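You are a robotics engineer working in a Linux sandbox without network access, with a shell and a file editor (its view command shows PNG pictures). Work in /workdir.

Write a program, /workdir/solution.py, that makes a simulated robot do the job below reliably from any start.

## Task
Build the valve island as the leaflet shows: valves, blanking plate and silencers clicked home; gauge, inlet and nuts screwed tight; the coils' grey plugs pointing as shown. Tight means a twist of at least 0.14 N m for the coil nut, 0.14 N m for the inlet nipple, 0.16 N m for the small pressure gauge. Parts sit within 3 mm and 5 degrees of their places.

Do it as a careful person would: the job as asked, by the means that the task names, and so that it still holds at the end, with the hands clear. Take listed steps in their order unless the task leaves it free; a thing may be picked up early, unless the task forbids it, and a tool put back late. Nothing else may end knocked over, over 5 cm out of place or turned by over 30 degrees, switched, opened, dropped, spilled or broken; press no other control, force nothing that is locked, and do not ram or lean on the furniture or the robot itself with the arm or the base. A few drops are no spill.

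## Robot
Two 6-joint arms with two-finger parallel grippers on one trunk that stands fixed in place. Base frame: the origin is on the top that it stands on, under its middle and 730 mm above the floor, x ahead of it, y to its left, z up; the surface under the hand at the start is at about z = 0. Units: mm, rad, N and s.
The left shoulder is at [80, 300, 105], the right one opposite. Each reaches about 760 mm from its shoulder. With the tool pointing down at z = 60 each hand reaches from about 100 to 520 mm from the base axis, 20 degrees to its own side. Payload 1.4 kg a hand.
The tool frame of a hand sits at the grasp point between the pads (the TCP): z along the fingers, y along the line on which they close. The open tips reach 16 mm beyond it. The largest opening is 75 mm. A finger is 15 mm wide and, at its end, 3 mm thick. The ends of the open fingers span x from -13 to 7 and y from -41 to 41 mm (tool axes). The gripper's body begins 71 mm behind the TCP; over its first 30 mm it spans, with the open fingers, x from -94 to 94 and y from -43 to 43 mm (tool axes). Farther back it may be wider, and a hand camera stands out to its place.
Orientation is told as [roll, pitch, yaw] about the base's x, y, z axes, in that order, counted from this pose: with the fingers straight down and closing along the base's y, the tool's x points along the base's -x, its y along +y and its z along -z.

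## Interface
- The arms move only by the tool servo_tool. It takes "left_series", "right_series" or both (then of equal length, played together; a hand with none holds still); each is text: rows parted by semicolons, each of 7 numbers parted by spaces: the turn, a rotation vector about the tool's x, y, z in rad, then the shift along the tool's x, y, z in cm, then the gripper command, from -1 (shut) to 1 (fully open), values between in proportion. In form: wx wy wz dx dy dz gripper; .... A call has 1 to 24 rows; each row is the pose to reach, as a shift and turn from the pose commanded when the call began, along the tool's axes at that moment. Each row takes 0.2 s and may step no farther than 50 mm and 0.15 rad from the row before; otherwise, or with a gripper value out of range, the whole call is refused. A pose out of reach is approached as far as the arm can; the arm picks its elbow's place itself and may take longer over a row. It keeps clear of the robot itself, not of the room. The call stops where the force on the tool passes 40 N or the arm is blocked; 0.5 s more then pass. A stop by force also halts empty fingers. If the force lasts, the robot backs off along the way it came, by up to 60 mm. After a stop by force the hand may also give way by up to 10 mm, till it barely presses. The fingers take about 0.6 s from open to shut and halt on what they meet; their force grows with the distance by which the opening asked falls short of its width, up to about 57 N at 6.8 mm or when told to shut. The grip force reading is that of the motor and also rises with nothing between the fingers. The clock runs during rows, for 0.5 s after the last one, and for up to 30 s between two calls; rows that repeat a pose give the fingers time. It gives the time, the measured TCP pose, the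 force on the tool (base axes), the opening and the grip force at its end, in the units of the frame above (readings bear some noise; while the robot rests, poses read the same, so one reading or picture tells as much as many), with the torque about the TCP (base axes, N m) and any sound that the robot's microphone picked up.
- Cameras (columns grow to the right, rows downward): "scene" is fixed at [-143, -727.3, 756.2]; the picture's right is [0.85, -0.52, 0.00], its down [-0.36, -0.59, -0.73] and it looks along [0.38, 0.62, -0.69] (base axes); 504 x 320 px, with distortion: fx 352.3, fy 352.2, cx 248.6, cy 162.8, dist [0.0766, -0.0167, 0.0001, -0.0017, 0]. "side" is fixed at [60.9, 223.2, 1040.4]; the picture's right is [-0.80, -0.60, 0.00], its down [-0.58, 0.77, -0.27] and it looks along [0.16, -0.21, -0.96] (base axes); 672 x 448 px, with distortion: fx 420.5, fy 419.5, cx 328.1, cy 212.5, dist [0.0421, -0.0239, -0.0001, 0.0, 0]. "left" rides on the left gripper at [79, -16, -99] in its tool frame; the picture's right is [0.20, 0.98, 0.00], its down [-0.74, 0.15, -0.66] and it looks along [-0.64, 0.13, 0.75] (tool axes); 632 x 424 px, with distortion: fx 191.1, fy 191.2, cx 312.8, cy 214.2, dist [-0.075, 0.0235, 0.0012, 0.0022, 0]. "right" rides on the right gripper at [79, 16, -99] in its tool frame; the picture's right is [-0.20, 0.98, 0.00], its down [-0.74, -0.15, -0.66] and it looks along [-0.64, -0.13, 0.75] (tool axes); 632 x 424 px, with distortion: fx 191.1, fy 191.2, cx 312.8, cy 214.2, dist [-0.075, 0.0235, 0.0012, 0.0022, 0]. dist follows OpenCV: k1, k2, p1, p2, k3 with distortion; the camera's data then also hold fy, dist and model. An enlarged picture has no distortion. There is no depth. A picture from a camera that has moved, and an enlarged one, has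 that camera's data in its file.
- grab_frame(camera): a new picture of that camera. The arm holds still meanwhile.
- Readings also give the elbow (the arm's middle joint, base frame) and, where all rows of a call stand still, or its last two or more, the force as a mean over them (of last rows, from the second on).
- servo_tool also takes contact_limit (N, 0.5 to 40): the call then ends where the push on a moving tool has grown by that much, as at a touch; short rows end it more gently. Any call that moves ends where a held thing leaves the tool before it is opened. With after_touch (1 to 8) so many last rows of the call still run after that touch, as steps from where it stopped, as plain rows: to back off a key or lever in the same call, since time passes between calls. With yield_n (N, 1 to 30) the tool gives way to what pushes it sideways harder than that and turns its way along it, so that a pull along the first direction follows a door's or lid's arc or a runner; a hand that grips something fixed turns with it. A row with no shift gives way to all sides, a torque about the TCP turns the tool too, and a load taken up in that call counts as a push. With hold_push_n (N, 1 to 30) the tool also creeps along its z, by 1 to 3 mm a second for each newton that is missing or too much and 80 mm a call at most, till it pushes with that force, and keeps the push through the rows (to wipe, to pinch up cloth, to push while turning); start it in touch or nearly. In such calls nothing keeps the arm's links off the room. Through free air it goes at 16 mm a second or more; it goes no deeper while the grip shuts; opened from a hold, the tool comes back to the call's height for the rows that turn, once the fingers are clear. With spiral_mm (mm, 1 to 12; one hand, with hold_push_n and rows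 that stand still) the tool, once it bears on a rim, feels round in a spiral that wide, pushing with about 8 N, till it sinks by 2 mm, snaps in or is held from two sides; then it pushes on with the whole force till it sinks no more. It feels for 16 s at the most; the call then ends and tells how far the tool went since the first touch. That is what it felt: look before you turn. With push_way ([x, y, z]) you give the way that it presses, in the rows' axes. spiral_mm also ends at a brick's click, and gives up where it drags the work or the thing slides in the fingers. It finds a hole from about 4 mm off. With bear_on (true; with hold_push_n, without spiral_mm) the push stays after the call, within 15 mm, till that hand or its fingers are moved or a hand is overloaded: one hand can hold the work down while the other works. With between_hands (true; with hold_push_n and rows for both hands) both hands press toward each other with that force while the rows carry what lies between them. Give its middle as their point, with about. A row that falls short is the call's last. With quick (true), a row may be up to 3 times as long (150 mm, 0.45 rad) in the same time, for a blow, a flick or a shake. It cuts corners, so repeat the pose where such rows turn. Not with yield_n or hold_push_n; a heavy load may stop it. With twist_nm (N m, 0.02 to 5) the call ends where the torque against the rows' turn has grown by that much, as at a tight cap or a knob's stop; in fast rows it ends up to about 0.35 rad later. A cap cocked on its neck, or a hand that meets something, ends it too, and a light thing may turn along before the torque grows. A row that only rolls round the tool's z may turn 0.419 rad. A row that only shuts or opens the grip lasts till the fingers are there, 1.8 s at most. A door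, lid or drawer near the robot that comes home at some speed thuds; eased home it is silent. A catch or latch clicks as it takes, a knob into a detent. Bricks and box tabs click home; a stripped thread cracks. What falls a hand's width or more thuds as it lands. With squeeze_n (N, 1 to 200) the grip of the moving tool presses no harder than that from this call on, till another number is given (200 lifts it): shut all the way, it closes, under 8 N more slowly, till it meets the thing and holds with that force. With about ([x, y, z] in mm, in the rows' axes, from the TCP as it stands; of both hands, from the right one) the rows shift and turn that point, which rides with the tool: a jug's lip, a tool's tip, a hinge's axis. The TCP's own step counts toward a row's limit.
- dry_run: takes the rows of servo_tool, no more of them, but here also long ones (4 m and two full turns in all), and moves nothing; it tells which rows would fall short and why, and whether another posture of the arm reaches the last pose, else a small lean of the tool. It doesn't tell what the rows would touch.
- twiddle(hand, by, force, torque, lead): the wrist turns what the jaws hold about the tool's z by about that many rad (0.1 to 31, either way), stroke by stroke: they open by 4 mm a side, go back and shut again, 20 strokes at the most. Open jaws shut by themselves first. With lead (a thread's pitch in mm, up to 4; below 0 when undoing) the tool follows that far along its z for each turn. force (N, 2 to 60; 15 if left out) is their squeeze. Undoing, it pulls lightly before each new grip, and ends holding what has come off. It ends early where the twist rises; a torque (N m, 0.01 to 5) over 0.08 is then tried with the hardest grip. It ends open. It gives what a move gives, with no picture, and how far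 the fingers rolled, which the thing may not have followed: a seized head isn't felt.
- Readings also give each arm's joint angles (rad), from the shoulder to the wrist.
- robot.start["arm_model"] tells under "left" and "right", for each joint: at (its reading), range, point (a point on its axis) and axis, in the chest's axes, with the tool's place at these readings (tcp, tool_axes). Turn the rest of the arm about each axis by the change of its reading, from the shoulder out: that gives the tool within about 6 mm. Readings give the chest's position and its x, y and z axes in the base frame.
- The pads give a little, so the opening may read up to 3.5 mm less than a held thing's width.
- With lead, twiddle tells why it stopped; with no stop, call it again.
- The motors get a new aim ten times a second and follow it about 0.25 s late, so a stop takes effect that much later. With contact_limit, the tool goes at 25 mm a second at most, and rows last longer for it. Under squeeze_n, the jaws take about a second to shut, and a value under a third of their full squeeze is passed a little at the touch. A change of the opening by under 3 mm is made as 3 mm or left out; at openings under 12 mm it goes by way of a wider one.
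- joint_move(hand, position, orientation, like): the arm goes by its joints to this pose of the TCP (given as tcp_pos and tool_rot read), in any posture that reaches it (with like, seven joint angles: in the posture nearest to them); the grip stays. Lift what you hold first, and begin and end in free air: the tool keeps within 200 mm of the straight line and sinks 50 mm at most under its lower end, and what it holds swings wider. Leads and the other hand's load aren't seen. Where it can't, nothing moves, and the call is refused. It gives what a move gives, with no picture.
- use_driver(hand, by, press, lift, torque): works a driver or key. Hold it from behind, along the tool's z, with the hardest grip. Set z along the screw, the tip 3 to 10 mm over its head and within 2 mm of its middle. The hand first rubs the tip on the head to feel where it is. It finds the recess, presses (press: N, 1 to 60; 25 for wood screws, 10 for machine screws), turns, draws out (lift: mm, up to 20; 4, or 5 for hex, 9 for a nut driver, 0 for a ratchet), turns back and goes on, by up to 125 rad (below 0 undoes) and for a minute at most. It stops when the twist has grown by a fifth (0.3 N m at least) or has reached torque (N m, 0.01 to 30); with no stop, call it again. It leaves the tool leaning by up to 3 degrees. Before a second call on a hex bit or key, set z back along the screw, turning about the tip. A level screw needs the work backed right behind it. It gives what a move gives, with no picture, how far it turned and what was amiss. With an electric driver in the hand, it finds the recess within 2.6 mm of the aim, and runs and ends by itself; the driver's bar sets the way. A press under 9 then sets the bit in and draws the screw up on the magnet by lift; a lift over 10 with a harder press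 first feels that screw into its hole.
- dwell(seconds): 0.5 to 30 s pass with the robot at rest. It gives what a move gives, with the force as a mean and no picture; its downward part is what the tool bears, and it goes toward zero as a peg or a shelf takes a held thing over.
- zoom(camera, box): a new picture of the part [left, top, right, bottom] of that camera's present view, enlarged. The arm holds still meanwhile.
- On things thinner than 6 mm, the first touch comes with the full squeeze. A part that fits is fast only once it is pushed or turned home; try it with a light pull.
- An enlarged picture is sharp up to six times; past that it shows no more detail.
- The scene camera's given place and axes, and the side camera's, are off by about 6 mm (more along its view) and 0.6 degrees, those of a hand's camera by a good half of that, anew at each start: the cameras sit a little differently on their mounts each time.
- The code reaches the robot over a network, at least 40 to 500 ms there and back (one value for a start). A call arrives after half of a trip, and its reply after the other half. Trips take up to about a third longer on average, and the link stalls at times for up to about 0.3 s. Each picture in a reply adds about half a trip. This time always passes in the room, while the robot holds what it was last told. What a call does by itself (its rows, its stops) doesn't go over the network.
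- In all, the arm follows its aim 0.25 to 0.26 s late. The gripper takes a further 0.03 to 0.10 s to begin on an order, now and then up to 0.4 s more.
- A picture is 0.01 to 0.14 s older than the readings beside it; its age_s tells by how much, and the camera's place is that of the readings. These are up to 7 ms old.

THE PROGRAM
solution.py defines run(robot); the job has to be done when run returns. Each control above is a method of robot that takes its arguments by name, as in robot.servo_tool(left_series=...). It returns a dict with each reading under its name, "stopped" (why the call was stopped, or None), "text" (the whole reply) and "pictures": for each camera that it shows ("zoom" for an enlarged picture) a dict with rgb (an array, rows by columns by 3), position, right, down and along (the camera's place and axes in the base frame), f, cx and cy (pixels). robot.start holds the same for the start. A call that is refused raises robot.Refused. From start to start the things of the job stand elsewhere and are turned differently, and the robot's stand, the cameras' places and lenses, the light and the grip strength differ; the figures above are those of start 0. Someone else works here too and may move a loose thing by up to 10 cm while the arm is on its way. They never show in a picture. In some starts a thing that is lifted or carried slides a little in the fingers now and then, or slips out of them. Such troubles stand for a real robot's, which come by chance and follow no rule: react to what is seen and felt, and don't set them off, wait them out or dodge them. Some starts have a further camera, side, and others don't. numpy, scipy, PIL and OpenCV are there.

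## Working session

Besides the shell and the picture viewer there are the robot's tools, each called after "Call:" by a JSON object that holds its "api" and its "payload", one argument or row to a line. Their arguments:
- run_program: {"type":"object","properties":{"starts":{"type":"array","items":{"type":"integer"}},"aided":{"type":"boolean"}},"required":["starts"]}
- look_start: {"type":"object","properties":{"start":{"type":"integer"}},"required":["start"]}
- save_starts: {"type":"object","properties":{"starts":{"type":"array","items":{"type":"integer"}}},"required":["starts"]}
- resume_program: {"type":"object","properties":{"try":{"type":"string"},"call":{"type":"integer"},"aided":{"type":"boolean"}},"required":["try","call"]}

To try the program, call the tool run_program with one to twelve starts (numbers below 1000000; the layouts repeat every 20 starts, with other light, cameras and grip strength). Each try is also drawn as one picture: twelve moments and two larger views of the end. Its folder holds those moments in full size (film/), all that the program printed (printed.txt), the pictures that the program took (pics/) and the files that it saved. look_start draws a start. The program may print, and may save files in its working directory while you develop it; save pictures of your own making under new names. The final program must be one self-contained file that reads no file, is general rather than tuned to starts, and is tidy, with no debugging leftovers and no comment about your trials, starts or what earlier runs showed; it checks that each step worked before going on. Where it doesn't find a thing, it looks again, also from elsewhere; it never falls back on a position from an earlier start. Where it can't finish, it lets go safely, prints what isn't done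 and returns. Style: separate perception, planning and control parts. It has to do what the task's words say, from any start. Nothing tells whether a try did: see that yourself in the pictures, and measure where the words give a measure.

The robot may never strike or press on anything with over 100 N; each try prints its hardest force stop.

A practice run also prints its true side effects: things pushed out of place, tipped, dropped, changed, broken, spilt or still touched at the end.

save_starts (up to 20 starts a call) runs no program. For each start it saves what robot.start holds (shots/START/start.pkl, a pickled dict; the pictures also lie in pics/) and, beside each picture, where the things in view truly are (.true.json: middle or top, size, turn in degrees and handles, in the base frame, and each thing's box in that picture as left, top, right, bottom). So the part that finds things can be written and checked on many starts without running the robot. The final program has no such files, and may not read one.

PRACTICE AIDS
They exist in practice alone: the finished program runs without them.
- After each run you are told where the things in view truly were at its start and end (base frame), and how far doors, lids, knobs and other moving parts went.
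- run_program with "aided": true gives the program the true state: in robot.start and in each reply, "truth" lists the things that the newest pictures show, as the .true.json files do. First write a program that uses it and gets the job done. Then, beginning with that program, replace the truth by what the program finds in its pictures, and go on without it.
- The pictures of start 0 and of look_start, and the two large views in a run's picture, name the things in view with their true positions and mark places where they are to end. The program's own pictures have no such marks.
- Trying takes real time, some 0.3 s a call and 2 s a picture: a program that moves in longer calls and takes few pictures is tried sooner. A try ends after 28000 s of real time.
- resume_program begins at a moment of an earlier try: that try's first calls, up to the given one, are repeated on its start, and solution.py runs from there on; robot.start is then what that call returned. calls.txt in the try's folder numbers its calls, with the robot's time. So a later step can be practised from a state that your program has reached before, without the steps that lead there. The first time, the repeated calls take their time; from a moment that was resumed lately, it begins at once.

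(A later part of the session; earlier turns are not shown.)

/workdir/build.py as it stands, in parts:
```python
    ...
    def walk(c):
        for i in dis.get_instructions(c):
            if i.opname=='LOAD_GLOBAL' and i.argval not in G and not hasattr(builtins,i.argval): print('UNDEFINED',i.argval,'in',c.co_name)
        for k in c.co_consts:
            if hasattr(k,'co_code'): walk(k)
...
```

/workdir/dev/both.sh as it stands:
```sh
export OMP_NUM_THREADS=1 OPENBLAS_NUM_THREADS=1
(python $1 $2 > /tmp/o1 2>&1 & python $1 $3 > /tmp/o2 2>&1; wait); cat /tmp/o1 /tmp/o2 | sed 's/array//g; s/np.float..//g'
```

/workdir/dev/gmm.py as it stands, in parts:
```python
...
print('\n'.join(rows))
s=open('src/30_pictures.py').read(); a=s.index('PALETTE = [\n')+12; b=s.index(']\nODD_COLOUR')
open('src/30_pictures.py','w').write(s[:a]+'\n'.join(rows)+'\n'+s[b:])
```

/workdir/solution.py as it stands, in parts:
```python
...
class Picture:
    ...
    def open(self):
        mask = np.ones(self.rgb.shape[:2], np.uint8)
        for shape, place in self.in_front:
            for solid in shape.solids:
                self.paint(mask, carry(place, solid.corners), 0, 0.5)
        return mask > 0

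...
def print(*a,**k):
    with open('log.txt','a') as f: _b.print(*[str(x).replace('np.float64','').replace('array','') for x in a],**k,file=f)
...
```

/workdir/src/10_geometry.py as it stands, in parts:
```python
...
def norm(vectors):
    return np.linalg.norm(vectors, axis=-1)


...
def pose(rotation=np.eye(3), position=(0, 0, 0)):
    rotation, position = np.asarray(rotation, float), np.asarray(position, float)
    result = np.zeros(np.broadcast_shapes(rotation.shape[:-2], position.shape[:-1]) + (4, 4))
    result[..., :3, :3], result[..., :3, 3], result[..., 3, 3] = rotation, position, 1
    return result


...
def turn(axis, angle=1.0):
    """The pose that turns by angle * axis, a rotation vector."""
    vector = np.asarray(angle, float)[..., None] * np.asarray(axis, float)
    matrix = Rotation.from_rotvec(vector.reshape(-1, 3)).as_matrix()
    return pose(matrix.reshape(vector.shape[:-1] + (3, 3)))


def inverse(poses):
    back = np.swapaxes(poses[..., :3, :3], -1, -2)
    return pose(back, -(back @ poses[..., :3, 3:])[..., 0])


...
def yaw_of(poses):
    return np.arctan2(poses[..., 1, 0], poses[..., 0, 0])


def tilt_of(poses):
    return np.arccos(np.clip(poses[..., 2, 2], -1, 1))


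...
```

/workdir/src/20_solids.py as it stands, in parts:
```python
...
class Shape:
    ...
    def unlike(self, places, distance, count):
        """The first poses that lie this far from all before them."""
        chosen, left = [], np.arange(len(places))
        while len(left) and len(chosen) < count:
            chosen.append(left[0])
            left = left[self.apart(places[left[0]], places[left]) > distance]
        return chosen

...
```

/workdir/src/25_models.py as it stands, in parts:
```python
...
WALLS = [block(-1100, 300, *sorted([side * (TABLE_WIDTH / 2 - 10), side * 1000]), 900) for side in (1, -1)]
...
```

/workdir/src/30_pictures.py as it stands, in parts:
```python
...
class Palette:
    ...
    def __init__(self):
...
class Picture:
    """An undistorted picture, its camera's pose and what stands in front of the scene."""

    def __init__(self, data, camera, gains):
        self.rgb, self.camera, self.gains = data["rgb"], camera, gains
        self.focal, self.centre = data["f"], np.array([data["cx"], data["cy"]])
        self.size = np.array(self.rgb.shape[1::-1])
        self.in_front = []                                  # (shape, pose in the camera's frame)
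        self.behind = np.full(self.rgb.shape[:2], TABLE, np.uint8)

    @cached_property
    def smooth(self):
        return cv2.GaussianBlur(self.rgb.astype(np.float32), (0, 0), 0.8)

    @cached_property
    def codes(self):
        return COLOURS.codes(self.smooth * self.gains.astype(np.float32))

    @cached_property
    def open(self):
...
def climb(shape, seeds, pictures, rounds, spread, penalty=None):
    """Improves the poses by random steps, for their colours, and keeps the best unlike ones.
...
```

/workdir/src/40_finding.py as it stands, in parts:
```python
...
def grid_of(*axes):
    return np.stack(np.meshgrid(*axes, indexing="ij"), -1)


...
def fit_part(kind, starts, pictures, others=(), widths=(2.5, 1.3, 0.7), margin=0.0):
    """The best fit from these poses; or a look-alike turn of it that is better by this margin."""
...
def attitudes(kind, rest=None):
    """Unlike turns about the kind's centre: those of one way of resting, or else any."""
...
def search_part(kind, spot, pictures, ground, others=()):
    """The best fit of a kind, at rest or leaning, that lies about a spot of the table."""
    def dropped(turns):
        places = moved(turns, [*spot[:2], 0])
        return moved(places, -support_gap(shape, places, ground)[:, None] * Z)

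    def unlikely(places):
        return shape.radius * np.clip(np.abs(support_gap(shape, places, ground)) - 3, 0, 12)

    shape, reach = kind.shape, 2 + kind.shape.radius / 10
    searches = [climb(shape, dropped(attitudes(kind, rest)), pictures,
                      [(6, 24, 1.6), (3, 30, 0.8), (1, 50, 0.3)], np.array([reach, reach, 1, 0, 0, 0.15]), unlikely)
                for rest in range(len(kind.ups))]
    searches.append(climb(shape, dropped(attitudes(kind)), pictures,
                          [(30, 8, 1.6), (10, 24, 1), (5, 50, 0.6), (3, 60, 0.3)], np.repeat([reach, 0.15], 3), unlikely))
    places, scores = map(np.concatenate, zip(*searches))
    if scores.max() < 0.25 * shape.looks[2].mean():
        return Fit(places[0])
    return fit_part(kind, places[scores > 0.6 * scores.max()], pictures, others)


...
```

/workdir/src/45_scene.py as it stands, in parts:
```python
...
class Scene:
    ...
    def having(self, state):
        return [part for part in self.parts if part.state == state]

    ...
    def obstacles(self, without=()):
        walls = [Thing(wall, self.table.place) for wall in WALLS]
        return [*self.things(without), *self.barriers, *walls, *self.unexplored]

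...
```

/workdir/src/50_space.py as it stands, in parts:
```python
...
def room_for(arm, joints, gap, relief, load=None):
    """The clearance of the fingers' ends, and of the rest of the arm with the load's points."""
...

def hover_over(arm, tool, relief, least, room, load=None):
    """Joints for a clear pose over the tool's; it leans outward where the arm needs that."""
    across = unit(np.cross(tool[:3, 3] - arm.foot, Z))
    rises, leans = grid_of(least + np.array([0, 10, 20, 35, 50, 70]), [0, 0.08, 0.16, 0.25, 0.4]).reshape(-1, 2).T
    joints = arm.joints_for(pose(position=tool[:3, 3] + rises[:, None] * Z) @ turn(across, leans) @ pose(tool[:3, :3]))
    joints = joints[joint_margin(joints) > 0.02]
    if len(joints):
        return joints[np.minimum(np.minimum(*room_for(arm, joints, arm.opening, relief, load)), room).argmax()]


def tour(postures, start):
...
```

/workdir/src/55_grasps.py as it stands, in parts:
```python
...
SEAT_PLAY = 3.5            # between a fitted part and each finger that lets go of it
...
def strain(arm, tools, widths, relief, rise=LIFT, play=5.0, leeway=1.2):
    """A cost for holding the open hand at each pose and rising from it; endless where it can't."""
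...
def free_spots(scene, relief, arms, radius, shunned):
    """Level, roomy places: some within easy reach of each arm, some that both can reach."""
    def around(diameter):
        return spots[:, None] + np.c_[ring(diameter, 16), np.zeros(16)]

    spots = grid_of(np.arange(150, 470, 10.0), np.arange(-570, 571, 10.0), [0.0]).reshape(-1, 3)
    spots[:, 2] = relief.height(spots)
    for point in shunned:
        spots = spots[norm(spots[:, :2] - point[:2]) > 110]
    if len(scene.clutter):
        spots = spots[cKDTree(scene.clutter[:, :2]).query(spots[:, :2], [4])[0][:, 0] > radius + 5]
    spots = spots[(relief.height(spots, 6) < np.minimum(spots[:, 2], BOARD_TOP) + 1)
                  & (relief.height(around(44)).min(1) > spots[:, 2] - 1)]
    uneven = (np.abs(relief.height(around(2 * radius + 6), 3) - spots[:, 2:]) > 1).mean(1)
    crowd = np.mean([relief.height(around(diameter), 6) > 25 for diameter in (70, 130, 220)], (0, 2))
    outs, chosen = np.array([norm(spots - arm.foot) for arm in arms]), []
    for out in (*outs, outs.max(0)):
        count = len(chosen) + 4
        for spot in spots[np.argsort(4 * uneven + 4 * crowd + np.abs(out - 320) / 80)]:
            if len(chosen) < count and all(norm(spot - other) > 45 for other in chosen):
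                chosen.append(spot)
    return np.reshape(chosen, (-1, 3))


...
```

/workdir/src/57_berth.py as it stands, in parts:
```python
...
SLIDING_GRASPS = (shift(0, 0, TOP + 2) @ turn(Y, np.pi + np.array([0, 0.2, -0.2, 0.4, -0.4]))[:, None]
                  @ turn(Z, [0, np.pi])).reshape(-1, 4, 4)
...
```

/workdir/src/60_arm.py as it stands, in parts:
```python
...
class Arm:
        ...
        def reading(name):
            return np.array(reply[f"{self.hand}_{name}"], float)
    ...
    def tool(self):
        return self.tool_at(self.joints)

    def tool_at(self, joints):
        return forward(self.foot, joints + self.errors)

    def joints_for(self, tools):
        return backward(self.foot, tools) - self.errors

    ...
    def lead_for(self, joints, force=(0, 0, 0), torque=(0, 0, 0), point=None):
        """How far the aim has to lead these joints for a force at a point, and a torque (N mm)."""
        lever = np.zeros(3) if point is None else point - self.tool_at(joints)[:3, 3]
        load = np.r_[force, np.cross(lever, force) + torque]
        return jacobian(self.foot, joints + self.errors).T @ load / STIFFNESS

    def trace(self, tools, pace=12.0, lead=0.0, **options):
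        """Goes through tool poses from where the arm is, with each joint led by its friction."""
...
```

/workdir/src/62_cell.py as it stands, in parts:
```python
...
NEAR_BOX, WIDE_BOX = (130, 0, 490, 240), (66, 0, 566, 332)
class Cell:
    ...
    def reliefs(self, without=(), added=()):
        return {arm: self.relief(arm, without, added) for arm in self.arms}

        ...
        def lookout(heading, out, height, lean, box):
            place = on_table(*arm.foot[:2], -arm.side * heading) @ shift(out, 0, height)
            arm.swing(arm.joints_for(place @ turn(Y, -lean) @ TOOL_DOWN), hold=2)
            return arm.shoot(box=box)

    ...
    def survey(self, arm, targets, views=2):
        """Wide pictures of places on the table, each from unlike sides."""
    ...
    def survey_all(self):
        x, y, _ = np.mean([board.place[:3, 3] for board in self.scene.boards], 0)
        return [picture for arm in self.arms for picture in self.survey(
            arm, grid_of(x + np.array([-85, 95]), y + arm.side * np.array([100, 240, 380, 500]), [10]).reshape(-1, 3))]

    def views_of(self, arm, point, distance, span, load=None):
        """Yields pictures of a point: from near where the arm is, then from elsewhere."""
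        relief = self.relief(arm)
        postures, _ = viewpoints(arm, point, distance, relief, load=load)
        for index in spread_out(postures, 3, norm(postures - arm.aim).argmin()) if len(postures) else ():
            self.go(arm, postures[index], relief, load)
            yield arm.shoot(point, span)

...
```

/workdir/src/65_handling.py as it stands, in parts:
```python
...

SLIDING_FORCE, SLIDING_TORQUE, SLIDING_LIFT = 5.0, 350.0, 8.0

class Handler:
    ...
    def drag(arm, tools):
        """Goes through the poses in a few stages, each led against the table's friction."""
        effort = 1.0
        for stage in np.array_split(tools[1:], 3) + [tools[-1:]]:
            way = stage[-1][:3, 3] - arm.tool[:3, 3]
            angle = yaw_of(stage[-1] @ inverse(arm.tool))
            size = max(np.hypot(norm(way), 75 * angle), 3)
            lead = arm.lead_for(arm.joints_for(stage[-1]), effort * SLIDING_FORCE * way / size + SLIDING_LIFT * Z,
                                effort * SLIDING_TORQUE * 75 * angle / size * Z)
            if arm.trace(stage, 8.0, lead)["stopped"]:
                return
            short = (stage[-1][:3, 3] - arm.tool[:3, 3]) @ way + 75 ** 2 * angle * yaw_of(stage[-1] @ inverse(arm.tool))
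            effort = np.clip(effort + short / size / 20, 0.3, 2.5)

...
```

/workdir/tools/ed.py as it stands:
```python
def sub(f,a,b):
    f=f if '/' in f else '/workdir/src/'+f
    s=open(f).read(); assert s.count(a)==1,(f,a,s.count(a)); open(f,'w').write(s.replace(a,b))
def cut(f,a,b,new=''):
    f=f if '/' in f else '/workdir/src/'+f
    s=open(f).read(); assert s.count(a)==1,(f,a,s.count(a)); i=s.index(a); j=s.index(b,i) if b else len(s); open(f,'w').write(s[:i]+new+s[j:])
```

View /tmp/a.png

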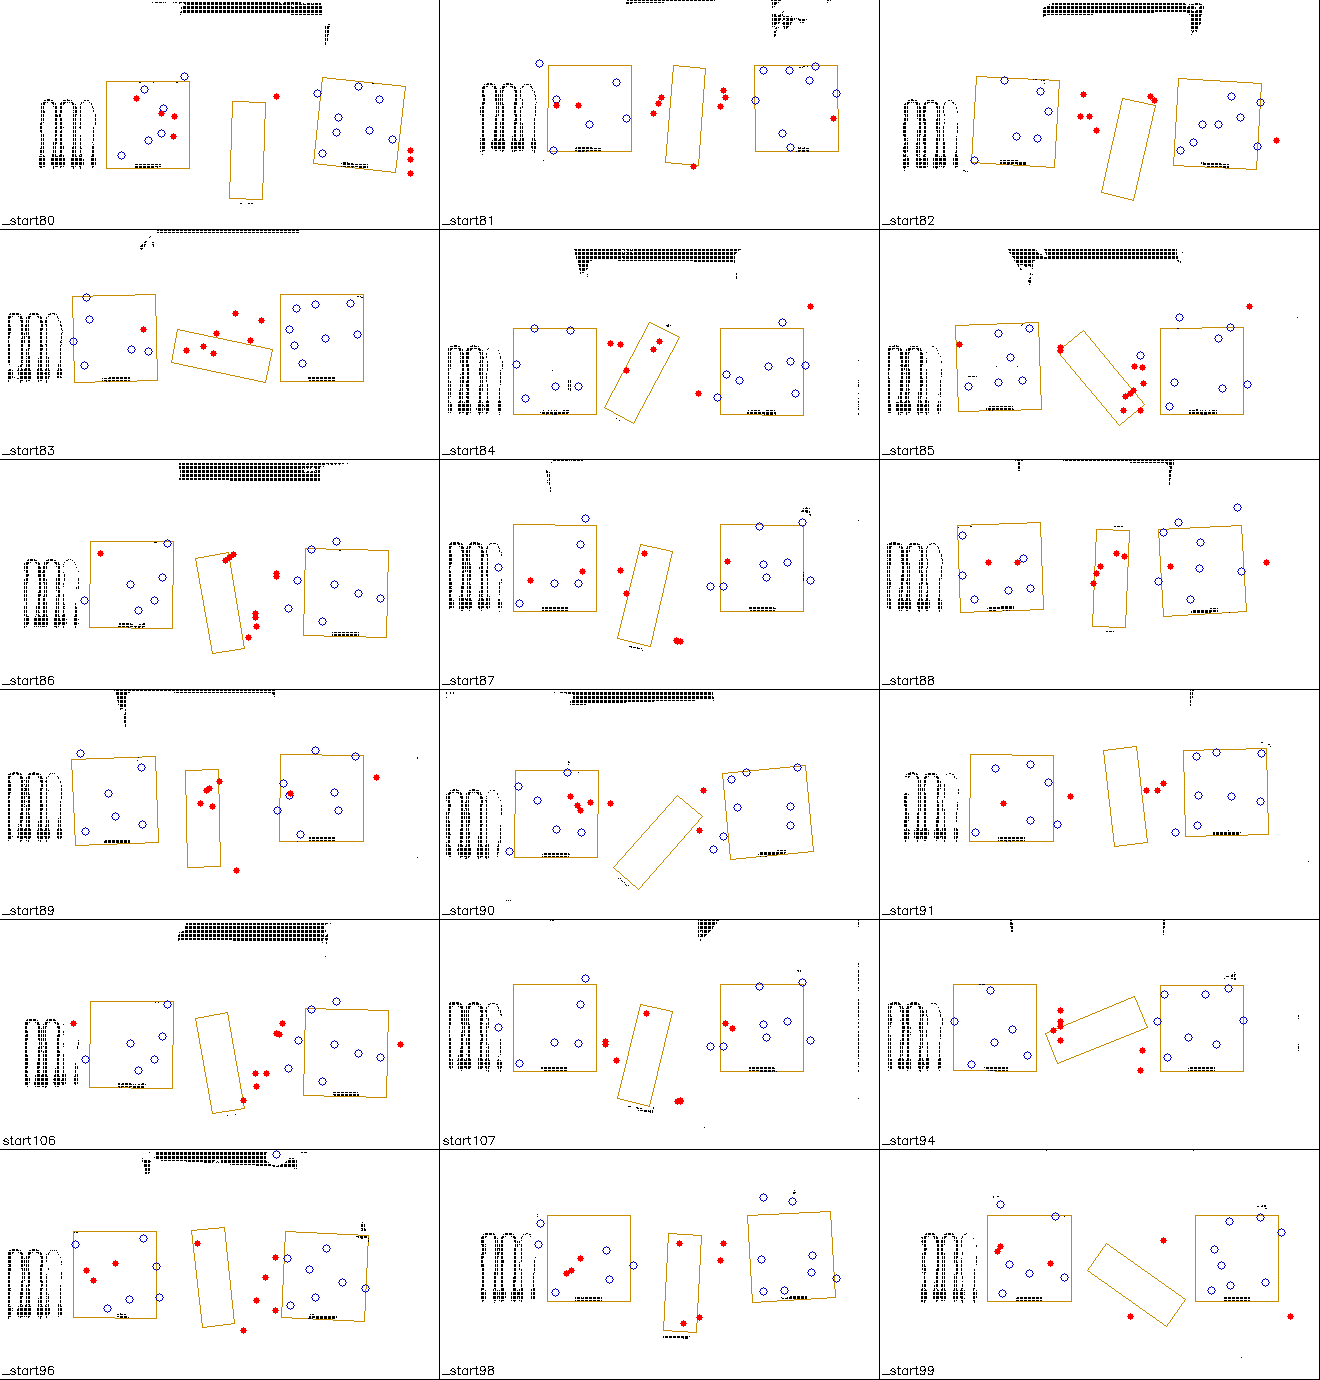

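```bash
cd /workdir && PYTHONPATH=tools python - <<'E'
from ed import *
sub('src/55_grasps.py','''    """Level, roomy places: some within easy reach of each arm, some that both can reach."""''','''    """Level, roomy places on or between the boards: some near each arm, some that both can reach."""''')
sub('src/55_grasps.py','''    spots = grid_of(np.arange(150, 470, 10.0), np.arange(-570, 571, 10.0), [0.0]).reshape(-1, 3)
''','''    right, left = sorted(board.place[1, 3] for board in scene.boards)
    spots = grid_of(np.arange(150, 470, 10.0), np.arange(right - 110, left + 110, 10.0), [0.0]).reshape(-1, 3)
''')
E
time bash dev/both.sh dev/pt.py "80 81 82 83 84 85 86 87 88 89" "90 91 92 93 94 95 96 97 98 99" | cut -c1-260
```

```text
Still running in the background as job /tmp/bash_jobs.1000/856572066bd5 (pid 11104).
```

```bash
cat /tmp/bash_jobs.1000/856572066bd5/stdout
```

```text
80 slider(245 -65 8) gauR3 nip-r17 nip-r10 nipR3 silR4 sil-r11 silR4 val-r7 valR2 val-l8 valL3 plaR3 valL3 coiL3 coiL4 coi-r9 coiL3 nutR4 nutR4 nutR6 t62
81 slider(215 10 139) gauR2 nip-r17 nip-r10 nipL4 sil-r10 silL4 sil-r10 silL4 val-l8 valR2 val-l10 valR2 plaR4 val-r15 val-l8 valL2 coiL3 coiL3 coi-l14 coi-l8 coiL3 nutR4 nutR4 nutR4 t82
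82 slidel(200 -35 -59) gauR4 nip-r15 nipR3 silR6 sil-r12 silR5 valL2 val-l13 val-r8 valL2 plaR3 val-l10 valR2 coiL3 coiL3 coiL3 nutR6 nutR4 nutR4 t54
83 slidel(200 -20 -56) gauR5 nip-r16 nip-l10 nipR3 silL4 sil-r11 silR4 val-r7 valL2 val-l8 valL2 plaR4 val-l9 valL3 coiL3 coiL3 coi-l17 coi-l9 coiL3 nutR7 nutR5 nutR4 t79
84 slidel(215 10 134) gauR2 nip-r12 nipL4 sil-r10 silL4 sil-r13 silL4 valL3 val-l15 val-r9 valR2 plaR3 valL4 coiL3 coiL3 coiL3 nutR4 nutR4 nutL4 t50
85 slider(245 25 146) gau-l14 gau-l8 gauR2 nip-r12 nipL3 sil-r10 silL4 sil-r10 silL4 val-l9 valR2 val-l15 val-r9 valR2 plaR3 valL2 coiL3 coiL3 coiL4 nutR4 nutR4 nut-r11 nutR4 t67
86 slidel(230 10 144) gauR2 nip-r17 nip-r11 nipL4 sil-r10 silL4 sil-r11 silL4 valL3 val-l9 valR2 pla-r11 plaR3 val-l8 valL2 coiL3 coiL3 coiL3 nutR4 nutR4 nutR4 t63
87 slider(245 -5 -32) gauR4 nip-r17 nip-r10 nipR3 silR6 silR5 valL2 val-l10 valR2 pla-r11 plaL3 valL3 coiL3 coi-l15 coi-l10 coiL3 coi-l15 coi-r10 coiR3 nutR4 nutR4 nutR4 t73
88 slidel(215 -20 -49) gauR5 nip-r16 nip-l10 nipR3 sil-r11 silL4 sil-r12 silL4 val-l8 valR2 val-l11 valL2 plaR3 val-l8 valL3 coiL3 coiL3 coi-l9 coiL3 nutL6 nutR4 nutR4 t63
89 slidel(215 -20 -54) gauR4 nip-r16 nip-l10 nipR3 silL5 sil-r12 silR4 val-l8 valL2 val-l10 valL2 plaR3 valL2 coiL3 coiL3 coi-l8 coiR3 nutR4 nutR4 nut-l12 nutR4 t57
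90 slider(230 25 148) gauR2 nip-r11 nipL3 sil-r10 silL4 sil-r10 silL4 val-l13 val-l8 valL3 val-l10 valR2 plaR3 valL2 coiL3 coiL3 coi-l17 coi-l10 coiR3 nutR4 nutR4 nut-l13 nutL4 t75
91 slider(215 10 132) gauR3 nip-r10 nipL3 silR5 sil-r10 silL4 val-l7 valR2 val-l9 valR2 plaR4 val-l8 valL2 coiL3 coiL3 coiL3 nutR4 nutR4 nutR4 t52
92 slider(245 25 148) gauR2 nip-r23 nip-l10 nipL3 silR5 sil-r11 silL4 val-l11 valR2 val-l10 valR2 plaR3 val-l12 valR2 coiL3 coiL3 coi-l14 coi-l9 coiL3 nutR4 nutR4 nut-r12 nutR4 t76
93 slider(245 -50 -177) gauR2 nip-r20 nip-r11 nipR4 sil-r10 silR4 sil-r12 silR5 val-l9 valR2 val-l16 val-r8 valR3 plaR3 valL3 coiL3 coiL4 coiL4 nutR5 nutR4 nut-r12 nutR4 t56
94 slidel(230 25 149) gauR2 nip-r15 nipL4 silL6 sil-r10 silL4 val-l13 val-r8 valR2 val-l9 valR2 plaR3 valL2 coiL3 coiL3 coiL4 nutR4 nutR4 nutL5 t57
95 slider(260 -50 9) gau-r9 gauL3 nip-r15 nip-r10 nipR3 sil-r10 silL4 sil-r11 silR4 val-l13 val-l8 valL2 val-l7 valR2 plaR3 val-l9 valR2 coiL3 coiL3 coiL3 nutR4 nutR4 nut-r12 nutR4 t90
96 slidel(230 25 149) SEARCH SEARCH SEARCH SEARCH SEARCH SEARCH STUCK the gauge can't be fitted t177
97 slider(245 -50 13) gauR3 nip-r16 nip-l10 nipR3 silR4 sil-r12 silR4 val-l10 valL2 val-l9 valL3 plaR3 val-l9 valL3 coiL3 coiL3 coiL4 nutR4 nutR4 nut-r14 nutR4 t54
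98 slidel(215 10 131) gau-r12 gauL6 nip-r10 nipL3 silR5 sil-r11 silL4 val-l8 valR2 val-l10 valR2 plaR4 val-l13 val-l7 valL2 coiL3 coiL4 coi-l8 coiL3 nutR4 nutR4 nutR4 t58
99 slider(245 10 152) slider(215 10 134) gauR2 nip-r10 nipL3 silR6 silR6 val-r9 valR2 val-l11 valR2 plaR3 valL2 coiL3 coiL3 coi-l13 coi-r8 coiR3 nutR4 nutR4 nutR5 t51
```

```bash
cd /workdir && cat src/00_head.py; sed -n 1,94p src/10_geometry.py; cat src/35_calibration.py; cat build.py; python build.py; awk 'length>120{print FILENAME":"FNR": "length}' src/*.py | wc -l; python - <<'E'
import ast,re,collections
s=open('/workdir/solution.py').read(); t=ast.parse(s)
names=[]
for n in ast.walk(t):
    if isinstance(n,(ast.FunctionDef,ast.ClassDef)): names.append(n.name)
    if isinstance(n,ast.Name) and isinstance(n.ctx,ast.Store): names.append(n.id)
    if isinstance(n,ast.Attribute) and isinstance(n.ctx,ast.Store): names.append(n.attr)
    if isinstance(n,ast.alias): names.append(n.asname or n.name)
    if isinstance(n,ast.arg): names.append(n.arg)
w=collections.Counter(re.findall(r'\w+',s))
print([n for n in set(names) if w[n]<2])
E
python -m pyflakes solution.py 2>&1 | head
```

```text
"""Builds the valve island with two soft arms and their hand cameras.

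Geometry    poses, solid models of the things, the arms' kinematics
Perception  fits the models to pictures, calibrates the arms, finds the parts
Planning    chooses grasps, regrasps and free paths
Control     moves the arms; picks, sets down, clicks in and screws in
Job         the leaflet's steps, each checked before the next

Lengths are in mm, angles in rad, forces in N.  A pose is a 4 x 4 matrix.
"""
from collections import Counter
from contextlib import suppress
from dataclasses import dataclass, field
from functools import cache, cached_property, lru_cache
from itertools import product

import cv2
import numpy as np
from scipy.spatial import ConvexHull, cKDTree
from scipy.spatial.transform import Rotation
# ======================================================================================
# Geometry: poses
# ======================================================================================

X, Y, Z = np.eye(3)


def norm(vectors):
    return np.linalg.norm(vectors, axis=-1)


def unit(vectors):
    vectors = np.asarray(vectors, float)
    return vectors / np.maximum(norm(vectors), 1e-12)[..., None]


def pose(rotation=np.eye(3), position=(0, 0, 0)):
    rotation, position = np.asarray(rotation, float), np.asarray(position, float)
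    result = np.zeros(np.broadcast_shapes(rotation.shape[:-2], position.shape[:-1]) + (4, 4))
    result[..., :3, :3], result[..., :3, 3], result[..., 3, 3] = rotation, position, 1
    return result


def shift(x, y, z):
    return pose(position=np.stack(np.broadcast_arrays(x, y, z), -1))


def turn(axis, angle=1.0):
    """The pose that turns by angle * axis, a rotation vector."""
    vector = np.asarray(angle, float)[..., None] * np.asarray(axis, float)
    matrix = Rotation.from_rotvec(vector.reshape(-1, 3)).as_matrix()
    return pose(matrix.reshape(vector.shape[:-1] + (3, 3)))


def inverse(poses):
    back = np.swapaxes(poses[..., :3, :3], -1, -2)
    return pose(back, -(back @ poses[..., :3, 3:])[..., 0])


def carry(poses, points):
    """Points of the inner frame, told in the outer one."""
    turned = np.asarray(points, float) @ np.swapaxes(poses[..., :3, :3], -1, -2)
    return turned + (poses[..., :3, 3] if poses.ndim == 2 else poses[..., None, :3, 3])


def as_step(poses):
    """Six numbers for a pose: its shift, then its rotation vector."""
    vector = Rotation.from_matrix(poses[..., :3, :3].reshape(-1, 3, 3)).as_rotvec()
    return np.concatenate([poses[..., :3, 3], vector.reshape(poses.shape[:-2] + (3,))], -1)


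def as_pose(steps):
    steps = np.asarray(steps, float)
    return pose(position=steps[..., :3]) @ turn(steps[..., 3:])


def between(first, second):
    return as_step(inverse(first) @ second)


def moved(poses, vector):
    """The poses shifted along the outer frame's axes."""
    return pose(position=vector) @ poses


def on_table(x, y, yaw, z=0.0):
    return shift(x, y, z) @ turn(Z, yaw)


def yaw_of(poses):
    return np.arctan2(poses[..., 1, 0], poses[..., 0, 0])


def tilt_of(poses):
    return np.arccos(np.clip(poses[..., 2, 2], -1, 1))


def aligning(first, second):
    """The shortest turn that takes one direction into the other."""
    first, second = unit(first), unit(second)
    axis = np.cross(first, second)
    if norm(axis) < 1e-6:
        axis = np.cross(first, X if abs(first[0]) < 0.9 else Y)
    return turn(unit(axis), np.arccos(np.clip(first @ second, -1, 1)))


def circle_steps(count):
    return 2 * np.pi * np.arange(count) / count


def sphere_points(count):
    z = 1 - (2 * np.arange(count) + 1) / count
    angle = np.arange(count) * np.pi * (3 - np.sqrt(5))
    return np.c_[np.sqrt(1 - z * z)[:, None] * np.c_[np.cos(angle), np.sin(angle)], z]
# ======================================================================================
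# Perception: calibration of the arms and their cameras
# ======================================================================================

def find_mount(pictures, given_mount):
    """Where the camera sits on the hand, from pictures of the fingers: (picture, gap), ..."""
    prior, tool = information(4.0, 0.006), inverse(given_mount)
    views = [(finger_outline(gap), Picture(picture.data, np.eye(4), picture.gains))
             for picture, gap in pictures]
    starts = [tool @ shift(x, y, z) for x, z in ((0, 0), (3, 3), (-3, -3), (4, -4), (-4, 4))
              for y in (-4, 0, 4)]
    fit = max((fit_edges(views[0][0], start, [views[0][1]], (3, 1.5, 0.7, 0.3), prior, expected=tool)
               for start in starts), key=lambda fit: fit.share)
    for shape, picture in views[1:]:
        fit = fit_edges(shape, fit.place, [picture], (1, 0.5, 0.3), fit.information)
    return inverse(fit.place) if fit.share > 0.35 else given_mount


@dataclass
class Sighting:
    arm: object
    joints: np.ndarray
    thing: object
    seen: np.ndarray                  # the thing's pose in the camera's frame
    weight: np.ndarray                # turns an error of that pose into standard deviations


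class Calibration:
    """Finds the arms' errors that let all sightings of things on the table agree.

    For each arm: the joints' zeros, the camera's mount, and the tool's offset at the start."""

    PLAY = np.array([3, 1.5, 1.5, 2, 3, 3]) * 1e-3
    SPREAD = np.r_[0.015, 0.012, 0.02, 0.05, 0.03, 0.03, 0.5, 0.5, 1.5, [0.003] * 3, 3, 1.5, 3]

    def __init__(self, arms):
        self.arms, self.sightings = arms, []
        self.mounts = np.array([arm.mount for arm in arms])
        self.values = np.zeros((len(arms), len(self.SPREAD)))

    def add(self, picture, thing, fit):
        arm = picture.arm
        seen = inverse(picture.camera) @ fit.place
        wobble = between(arm.tool_at(picture.joints) @ arm.mount @ seen,
                         arm.tool_at(picture.joints + np.diag(self.PLAY)) @ arm.mount @ seen)
        spread = (4 * np.linalg.inv(fit.information) + wobble.T @ wobble
                  + np.linalg.inv(information(0.3, 0.001)))
        weight = np.linalg.inv(np.linalg.cholesky(spread))
        self.sightings.append(Sighting(arm, picture.joints, thing, seen, weight))

    def unpack(self, values):
        own, places = values[:self.values.size].reshape(self.values.shape), values[self.values.size:]
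        feet = np.array([arm.base + offset - arm.start_rates @ zeros
                         for arm, zeros, offset in zip(self.arms, own[:, :6], own[:, 12:])])
        return own[:, :6], self.mounts @ as_pose(own[:, 6:12]), feet, on_table(*places.reshape(-1, 3).T)

    def solve(self):
        """Updates the arms and the things; returns how well each sighting fits, from 0 to 1."""
        things = list(dict.fromkeys(sighting.thing for sighting in self.sightings))
        arm_of = np.array([self.arms.index(sighting.arm) for sighting in self.sightings])
        thing_of = np.array([things.index(sighting.thing) for sighting in self.sightings])
        joints, seen, weights = (np.array([getattr(sighting, name) for sighting in self.sightings])
                                 for name in ("joints", "seen", "weight"))
        firmness = np.r_[np.tile(self.SPREAD ** -2, len(self.arms)), np.full(3 * len(things), 1e-12)]

        def errors(values):
            zeros, mounts, feet, places = self.unpack(values)
            found = forward(feet[arm_of], joints + zeros[arm_of]) @ mounts[arm_of] @ seen
            return (weights @ between(found, places[thing_of])[..., None])[..., 0]

        values = np.concatenate([*self.values,
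                                 *[[*thing.place[:2, 3], yaw_of(thing.place)] for thing in things]])
        for scale in (1e3, 100, 30, 15, 15, 15):
            now = errors(values)
            trust = 1 / (1 + (now ** 2).sum(1) / scale)
            rates = np.array([(errors(values + 1e-5 * change) - now).ravel() / 1e-5
                              for change in np.eye(len(values))])
            trusted = rates * np.repeat(trust, 6)
            values = values - np.linalg.solve(trusted @ rates.T + np.diag(firmness),
                                              trusted @ now.ravel() + firmness * values)
        self.values = values[:self.values.size].reshape(self.values.shape)
        *own, places = self.unpack(values)
        for arm, zeros, mount, foot in zip(self.arms, *own):
            arm.errors, arm.mount, arm.foot = zeros, mount, foot
        for thing, place in zip(things, places):
            thing.place = place
        return trust
import glob,sys,dis,builtins
def text(extra=()):
    return '\n\n'.join(open(f).read().rstrip('\n')+'\n' for f in sorted(glob.glob('/workdir/src/*.py'))+list(extra))
def check(src):
    code=compile(src,'solution.py','exec'); G={}; exec(code,G)
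    def walk(c):
        for i in dis.get_instructions(c):
            if i.opname=='LOAD_GLOBAL' and i.argval not in G and not hasattr(builtins,i.argval): print('UNDEFINED',i.argval,'in',c.co_name)
        for k in c.co_consts:
            if hasattr(k,'co_code'): walk(k)
    walk(code)
if __name__=='__main__':
    src=text(sys.argv[1:]); open('/workdir/solution.py','w').write(src); check(src)
2
['run', '__post_init__', '__iter__']
python3.13: No module named pyflakes
```

```bash
cd /workdir && awk 'length>116{print FILENAME":"FNR": "length": "$0}' src/*.py; grep -n "picture\.arm\|picture\.joints\|\.data\b\|Picture(" src/*.py | cut -c1-170
```

```text
src/40_finding.py:167: 122:                           [(30, 8, 1.6), (10, 24, 1), (5, 50, 0.6), (3, 60, 0.3)], np.repeat([reach, 0.15], 3), unlikely))
src/45_scene.py:101: 131:         others = [*self.having("held"), *[part for part in self.having("loose") if norm(part.centre - self.manifold.centre) < 200]]
src/45_scene.py:139: 117:         fit = fit_part(part.kind, starts[part.shape.unlike(starts, 0.7, 6)], pictures, near, (1.5, 0.8, 0.4), margin)
src/50_space.py:104: 119:     joints = arm.joints_for(pose(position=tool[:3, 3] + rises[:, None] * Z) @ turn(across, leans) @ pose(tool[:3, :3]))
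src/55_grasps.py:194: 118:             costs, *further = (strain(arm, tools @ turn(Z, roll), widths[indices], relief, seat.travel + 8, SEAT_PLAY)
src/57_berth.py:74: 117:                    + np.pi - tilt_of(SLIDING_GRASPS) for arm, relief in reliefs([scene.manifold, *blockers]).items()}
src/60_arm.py:53: 117:         self.gap, self.force, self.moment = float(reading("finger_gap")), reading("contact_force"), reading("moment")
src/62_cell.py:61: 117:         pictures = [lookout(0.95 - aside, 215, 200, aside, NEAR_BOX), lookout(0.7, 250, 230, 0.35 + aside, WIDE_BOX),
src/62_cell.py:128: 119:             arm, grid_of(x + np.array([-85, 95]), y + arm.side * np.array([100, 240, 380, 500]), [10]).reshape(-1, 3))]
src/65_handling.py:40: 120:             short = (stage[-1][:3, 3] - arm.tool[:3, 3]) @ way + 75 ** 2 * angle * yaw_of(stage[-1] @ inverse(arm.tool))
src/35_calibration.py:8:    views = [(finger_outline(gap), Picture(picture.data, np.eye(4), picture.gains))
src/35_calibration.py:42:        arm = picture.arm
src/35_calibration.py:44:        wobble = between(arm.tool_at(picture.joints) @ arm.mount @ seen,
src/35_calibration.py:45:                         arm.tool_at(picture.joints + np.diag(self.PLAY)) @ arm.mount @ seen)
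src/35_calibration.py:49:        self.sightings.append(Sighting(arm, picture.joints, thing, seen, weight))
src/60_arm.py:166:        picture = Picture(data, camera, self.gains)
src/60_arm.py:167:        picture.arm, picture.joints, picture.data = self, self.joints.copy(), data
src/62_cell.py:92:            picture.camera = picture.arm.tool_at(picture.joints) @ picture.arm.mount
src/62_cell.py:93:        boards = [find_board(arm.side, [picture for picture in pictures if picture.arm is arm])
src/62_cell.py:170:            picture.camera = picture.arm.tool_at(picture.joints) @ picture.arm.mount
```

```bash
cd /workdir && PYTHONPATH=tools python - <<'E'
from ed import *
sub('src/30_pictures.py','''    def __init__(self, data, camera, gains):
        self.rgb, self.camera, self.gains = data["rgb"], camera, gains
''','''    def __init__(self, data, camera, gains, arm=None, joints=None):
        self.data, self.rgb, self.camera, self.gains = data, data["rgb"], camera, gains
        self.arm, self.joints = arm, joints                 # which took it, and in what posture
''')
sub('src/30_pictures.py','''    @cached_property
    def smooth(self):''','''    def recalibrate(self):
        """Places the camera by what is now known of its arm."""
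        self.camera = self.arm.tool_at(self.joints) @ self.arm.mount

    @cached_property
    def smooth(self):''')
sub('src/60_arm.py','''        picture = Picture(data, camera, self.gains)
        picture.arm, picture.joints, picture.data = self, self.joints.copy(), data
''','''        picture = Picture(data, camera, self.gains, self, self.joints.copy())
''')
s=open('src/62_cell.py').read().replace('picture.camera = picture.arm.tool_at(picture.joints) @ picture.arm.mount','picture.recalibrate()'); open('src/62_cell.py','w').write(s)
cut('src/40_finding.py','''    shape, reach = kind.shape, 2''','''    places, scores = map(''','''    shape, reach = kind.shape, 2 + kind.shape.radius / 10
    searches = [climb(shape, dropped(attitudes(kind, rest)), pictures, [(6, 24, 1.6), (3, 30, 0.8), (1, 50, 0.3)],
                      np.array([reach, reach, 1, 0, 0, 0.15]), unlikely) for rest in range(len(kind.ups))]
    rounds = [(30, 8, 1.6), (10, 24, 1), (5, 50, 0.6), (3, 60, 0.3)]
    searches.append(climb(shape, dropped(attitudes(kind)), pictures, rounds, np.repeat([reach, 0.15], 3), unlikely))
''')
sub('src/45_scene.py','''        others = [*self.having("held"), *[part for part in self.having("loose") if norm(part.centre - self.manifold.centre) < 200]]
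''','''        near = [part for part in self.having("loose") if norm(part.centre - self.manifold.centre) < 200]
        others = [*self.having("held"), *near]
''')
sub('src/45_scene.py','''        fit = fit_part(part.kind, starts[part.shape.unlike(starts, 0.7, 6)], pictures, near, (1.5, 0.8, 0.4), margin)
''','''        starts = starts[part.shape.unlike(starts, 0.7, 6)]
        fit = fit_part(part.kind, starts, pictures, near, (1.5, 0.8, 0.4), margin)
''')
sub('src/45_scene.py','''for wall in WALLS]
''','''for wall in WALLS if self.table]
''')
sub('src/50_space.py','''    joints = arm.joints_for(pose(position=tool[:3, 3] + rises[:, None] * Z) @ turn(across, leans) @ pose(tool[:3, :3]))
''','''    tools = pose(position=tool[:3, 3] + rises[:, None] * Z) @ turn(across, leans) @ pose(tool[:3, :3])
    joints = arm.joints_for(tools)
''')
sub('src/50_space.py','''room_for(arm, joints, arm.opening, relief, load)), room).argmax()]
''','''room_for(arm, joints, arm.opening, relief, load)), room).argmax()]
    return None
''')
sub('src/55_grasps.py','''            costs, *further = (strain(arm, tools @ turn(Z, roll), widths[indices], relief, seat.travel + 8, SEAT_PLAY)
                               for roll in np.arange(0, 0.1 + 2 * screwed, 0.25))
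''','''            costs, *further = (strain(arm, tools @ roll, widths[indices], relief, seat.travel + 8, SEAT_PLAY)
                               for roll in turn(Z, np.arange(0, 0.1 + 2 * screwed, 0.25)))
''')
sub('src/57_berth.py','''                   + np.pi - tilt_of(SLIDING_GRASPS) for arm, relief in reliefs([scene.manifold, *blockers]).items()}
''','''                   + np.pi - tilt_of(SLIDING_GRASPS)
                   for arm, relief in reliefs([scene.manifold, *blockers]).items()}
''')
sub('src/60_arm.py','''        self.gap, self.force, self.moment = float(reading("finger_gap")), reading("contact_force"), reading("moment")
''','''        self.gap, self.moment = float(reading("finger_gap")), reading("moment")
''')
sub('src/62_cell.py','''NEAR_BOX), lookout(0.7, 250, 230, 0.35 + aside, WIDE_BOX),
''','''NEAR_BOX),
                    lookout(0.7, 250, 230, 0.35 + aside, WIDE_BOX),
''')
cut('src/62_cell.py','''        return [picture for arm in self.arms for picture in self.survey(''','''    def views_of''','''        xs, outs = x + np.array([-85, 95]), np.array([100, 240, 380, 500])
        return [picture for arm in self.arms
                for picture in self.survey(arm, grid_of(xs, y + arm.side * outs, [10]).reshape(-1, 3))]

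''')
cut('src/65_handling.py','''        effort = 1.0
''','''    def hover''','''        def remaining(tool):
            """The shift to the pose, and the turn as a way at the lever of the manifold's friction."""
            return np.r_[tool[:3, 3] - arm.tool[:3, 3], SLIDING_LEVER * yaw_of(tool @ inverse(arm.tool))]

        effort = 1.0
        for stage in np.array_split(tools[1:], 3) + [tools[-1:]]:
            way = remaining(stage[-1])
            way /= max(norm(way), 3)
            lead = arm.lead_for(arm.joints_for(stage[-1]), effort * SLIDING_FORCE * way[:3] + SLIDING_LIFT * Z,
                                effort * SLIDING_TORQUE * way[3] * Z)
            if arm.trace(stage, 8.0, lead)["stopped"]:
                return
            effort = np.clip(effort + remaining(stage[-1]) @ way / 20, 0.3, 2.5)

''')
sub('src/65_handling.py','SLIDING_FORCE, SLIDING_TORQUE, SLIDING_LIFT = 5.0, 350.0, 8.0','SLIDING_FORCE, SLIDING_TORQUE, SLIDING_LIFT, SLIDING_LEVER = 5.0, 350.0, 8.0, 75.0')
E
grep -n "\.force\b" src/*.py dev/x.py dev/log.py; python build.py dev/log.py dev/x.py; rm -rf backup/src_043; cp -r src backup/src_043
```

```text
(no output)
```

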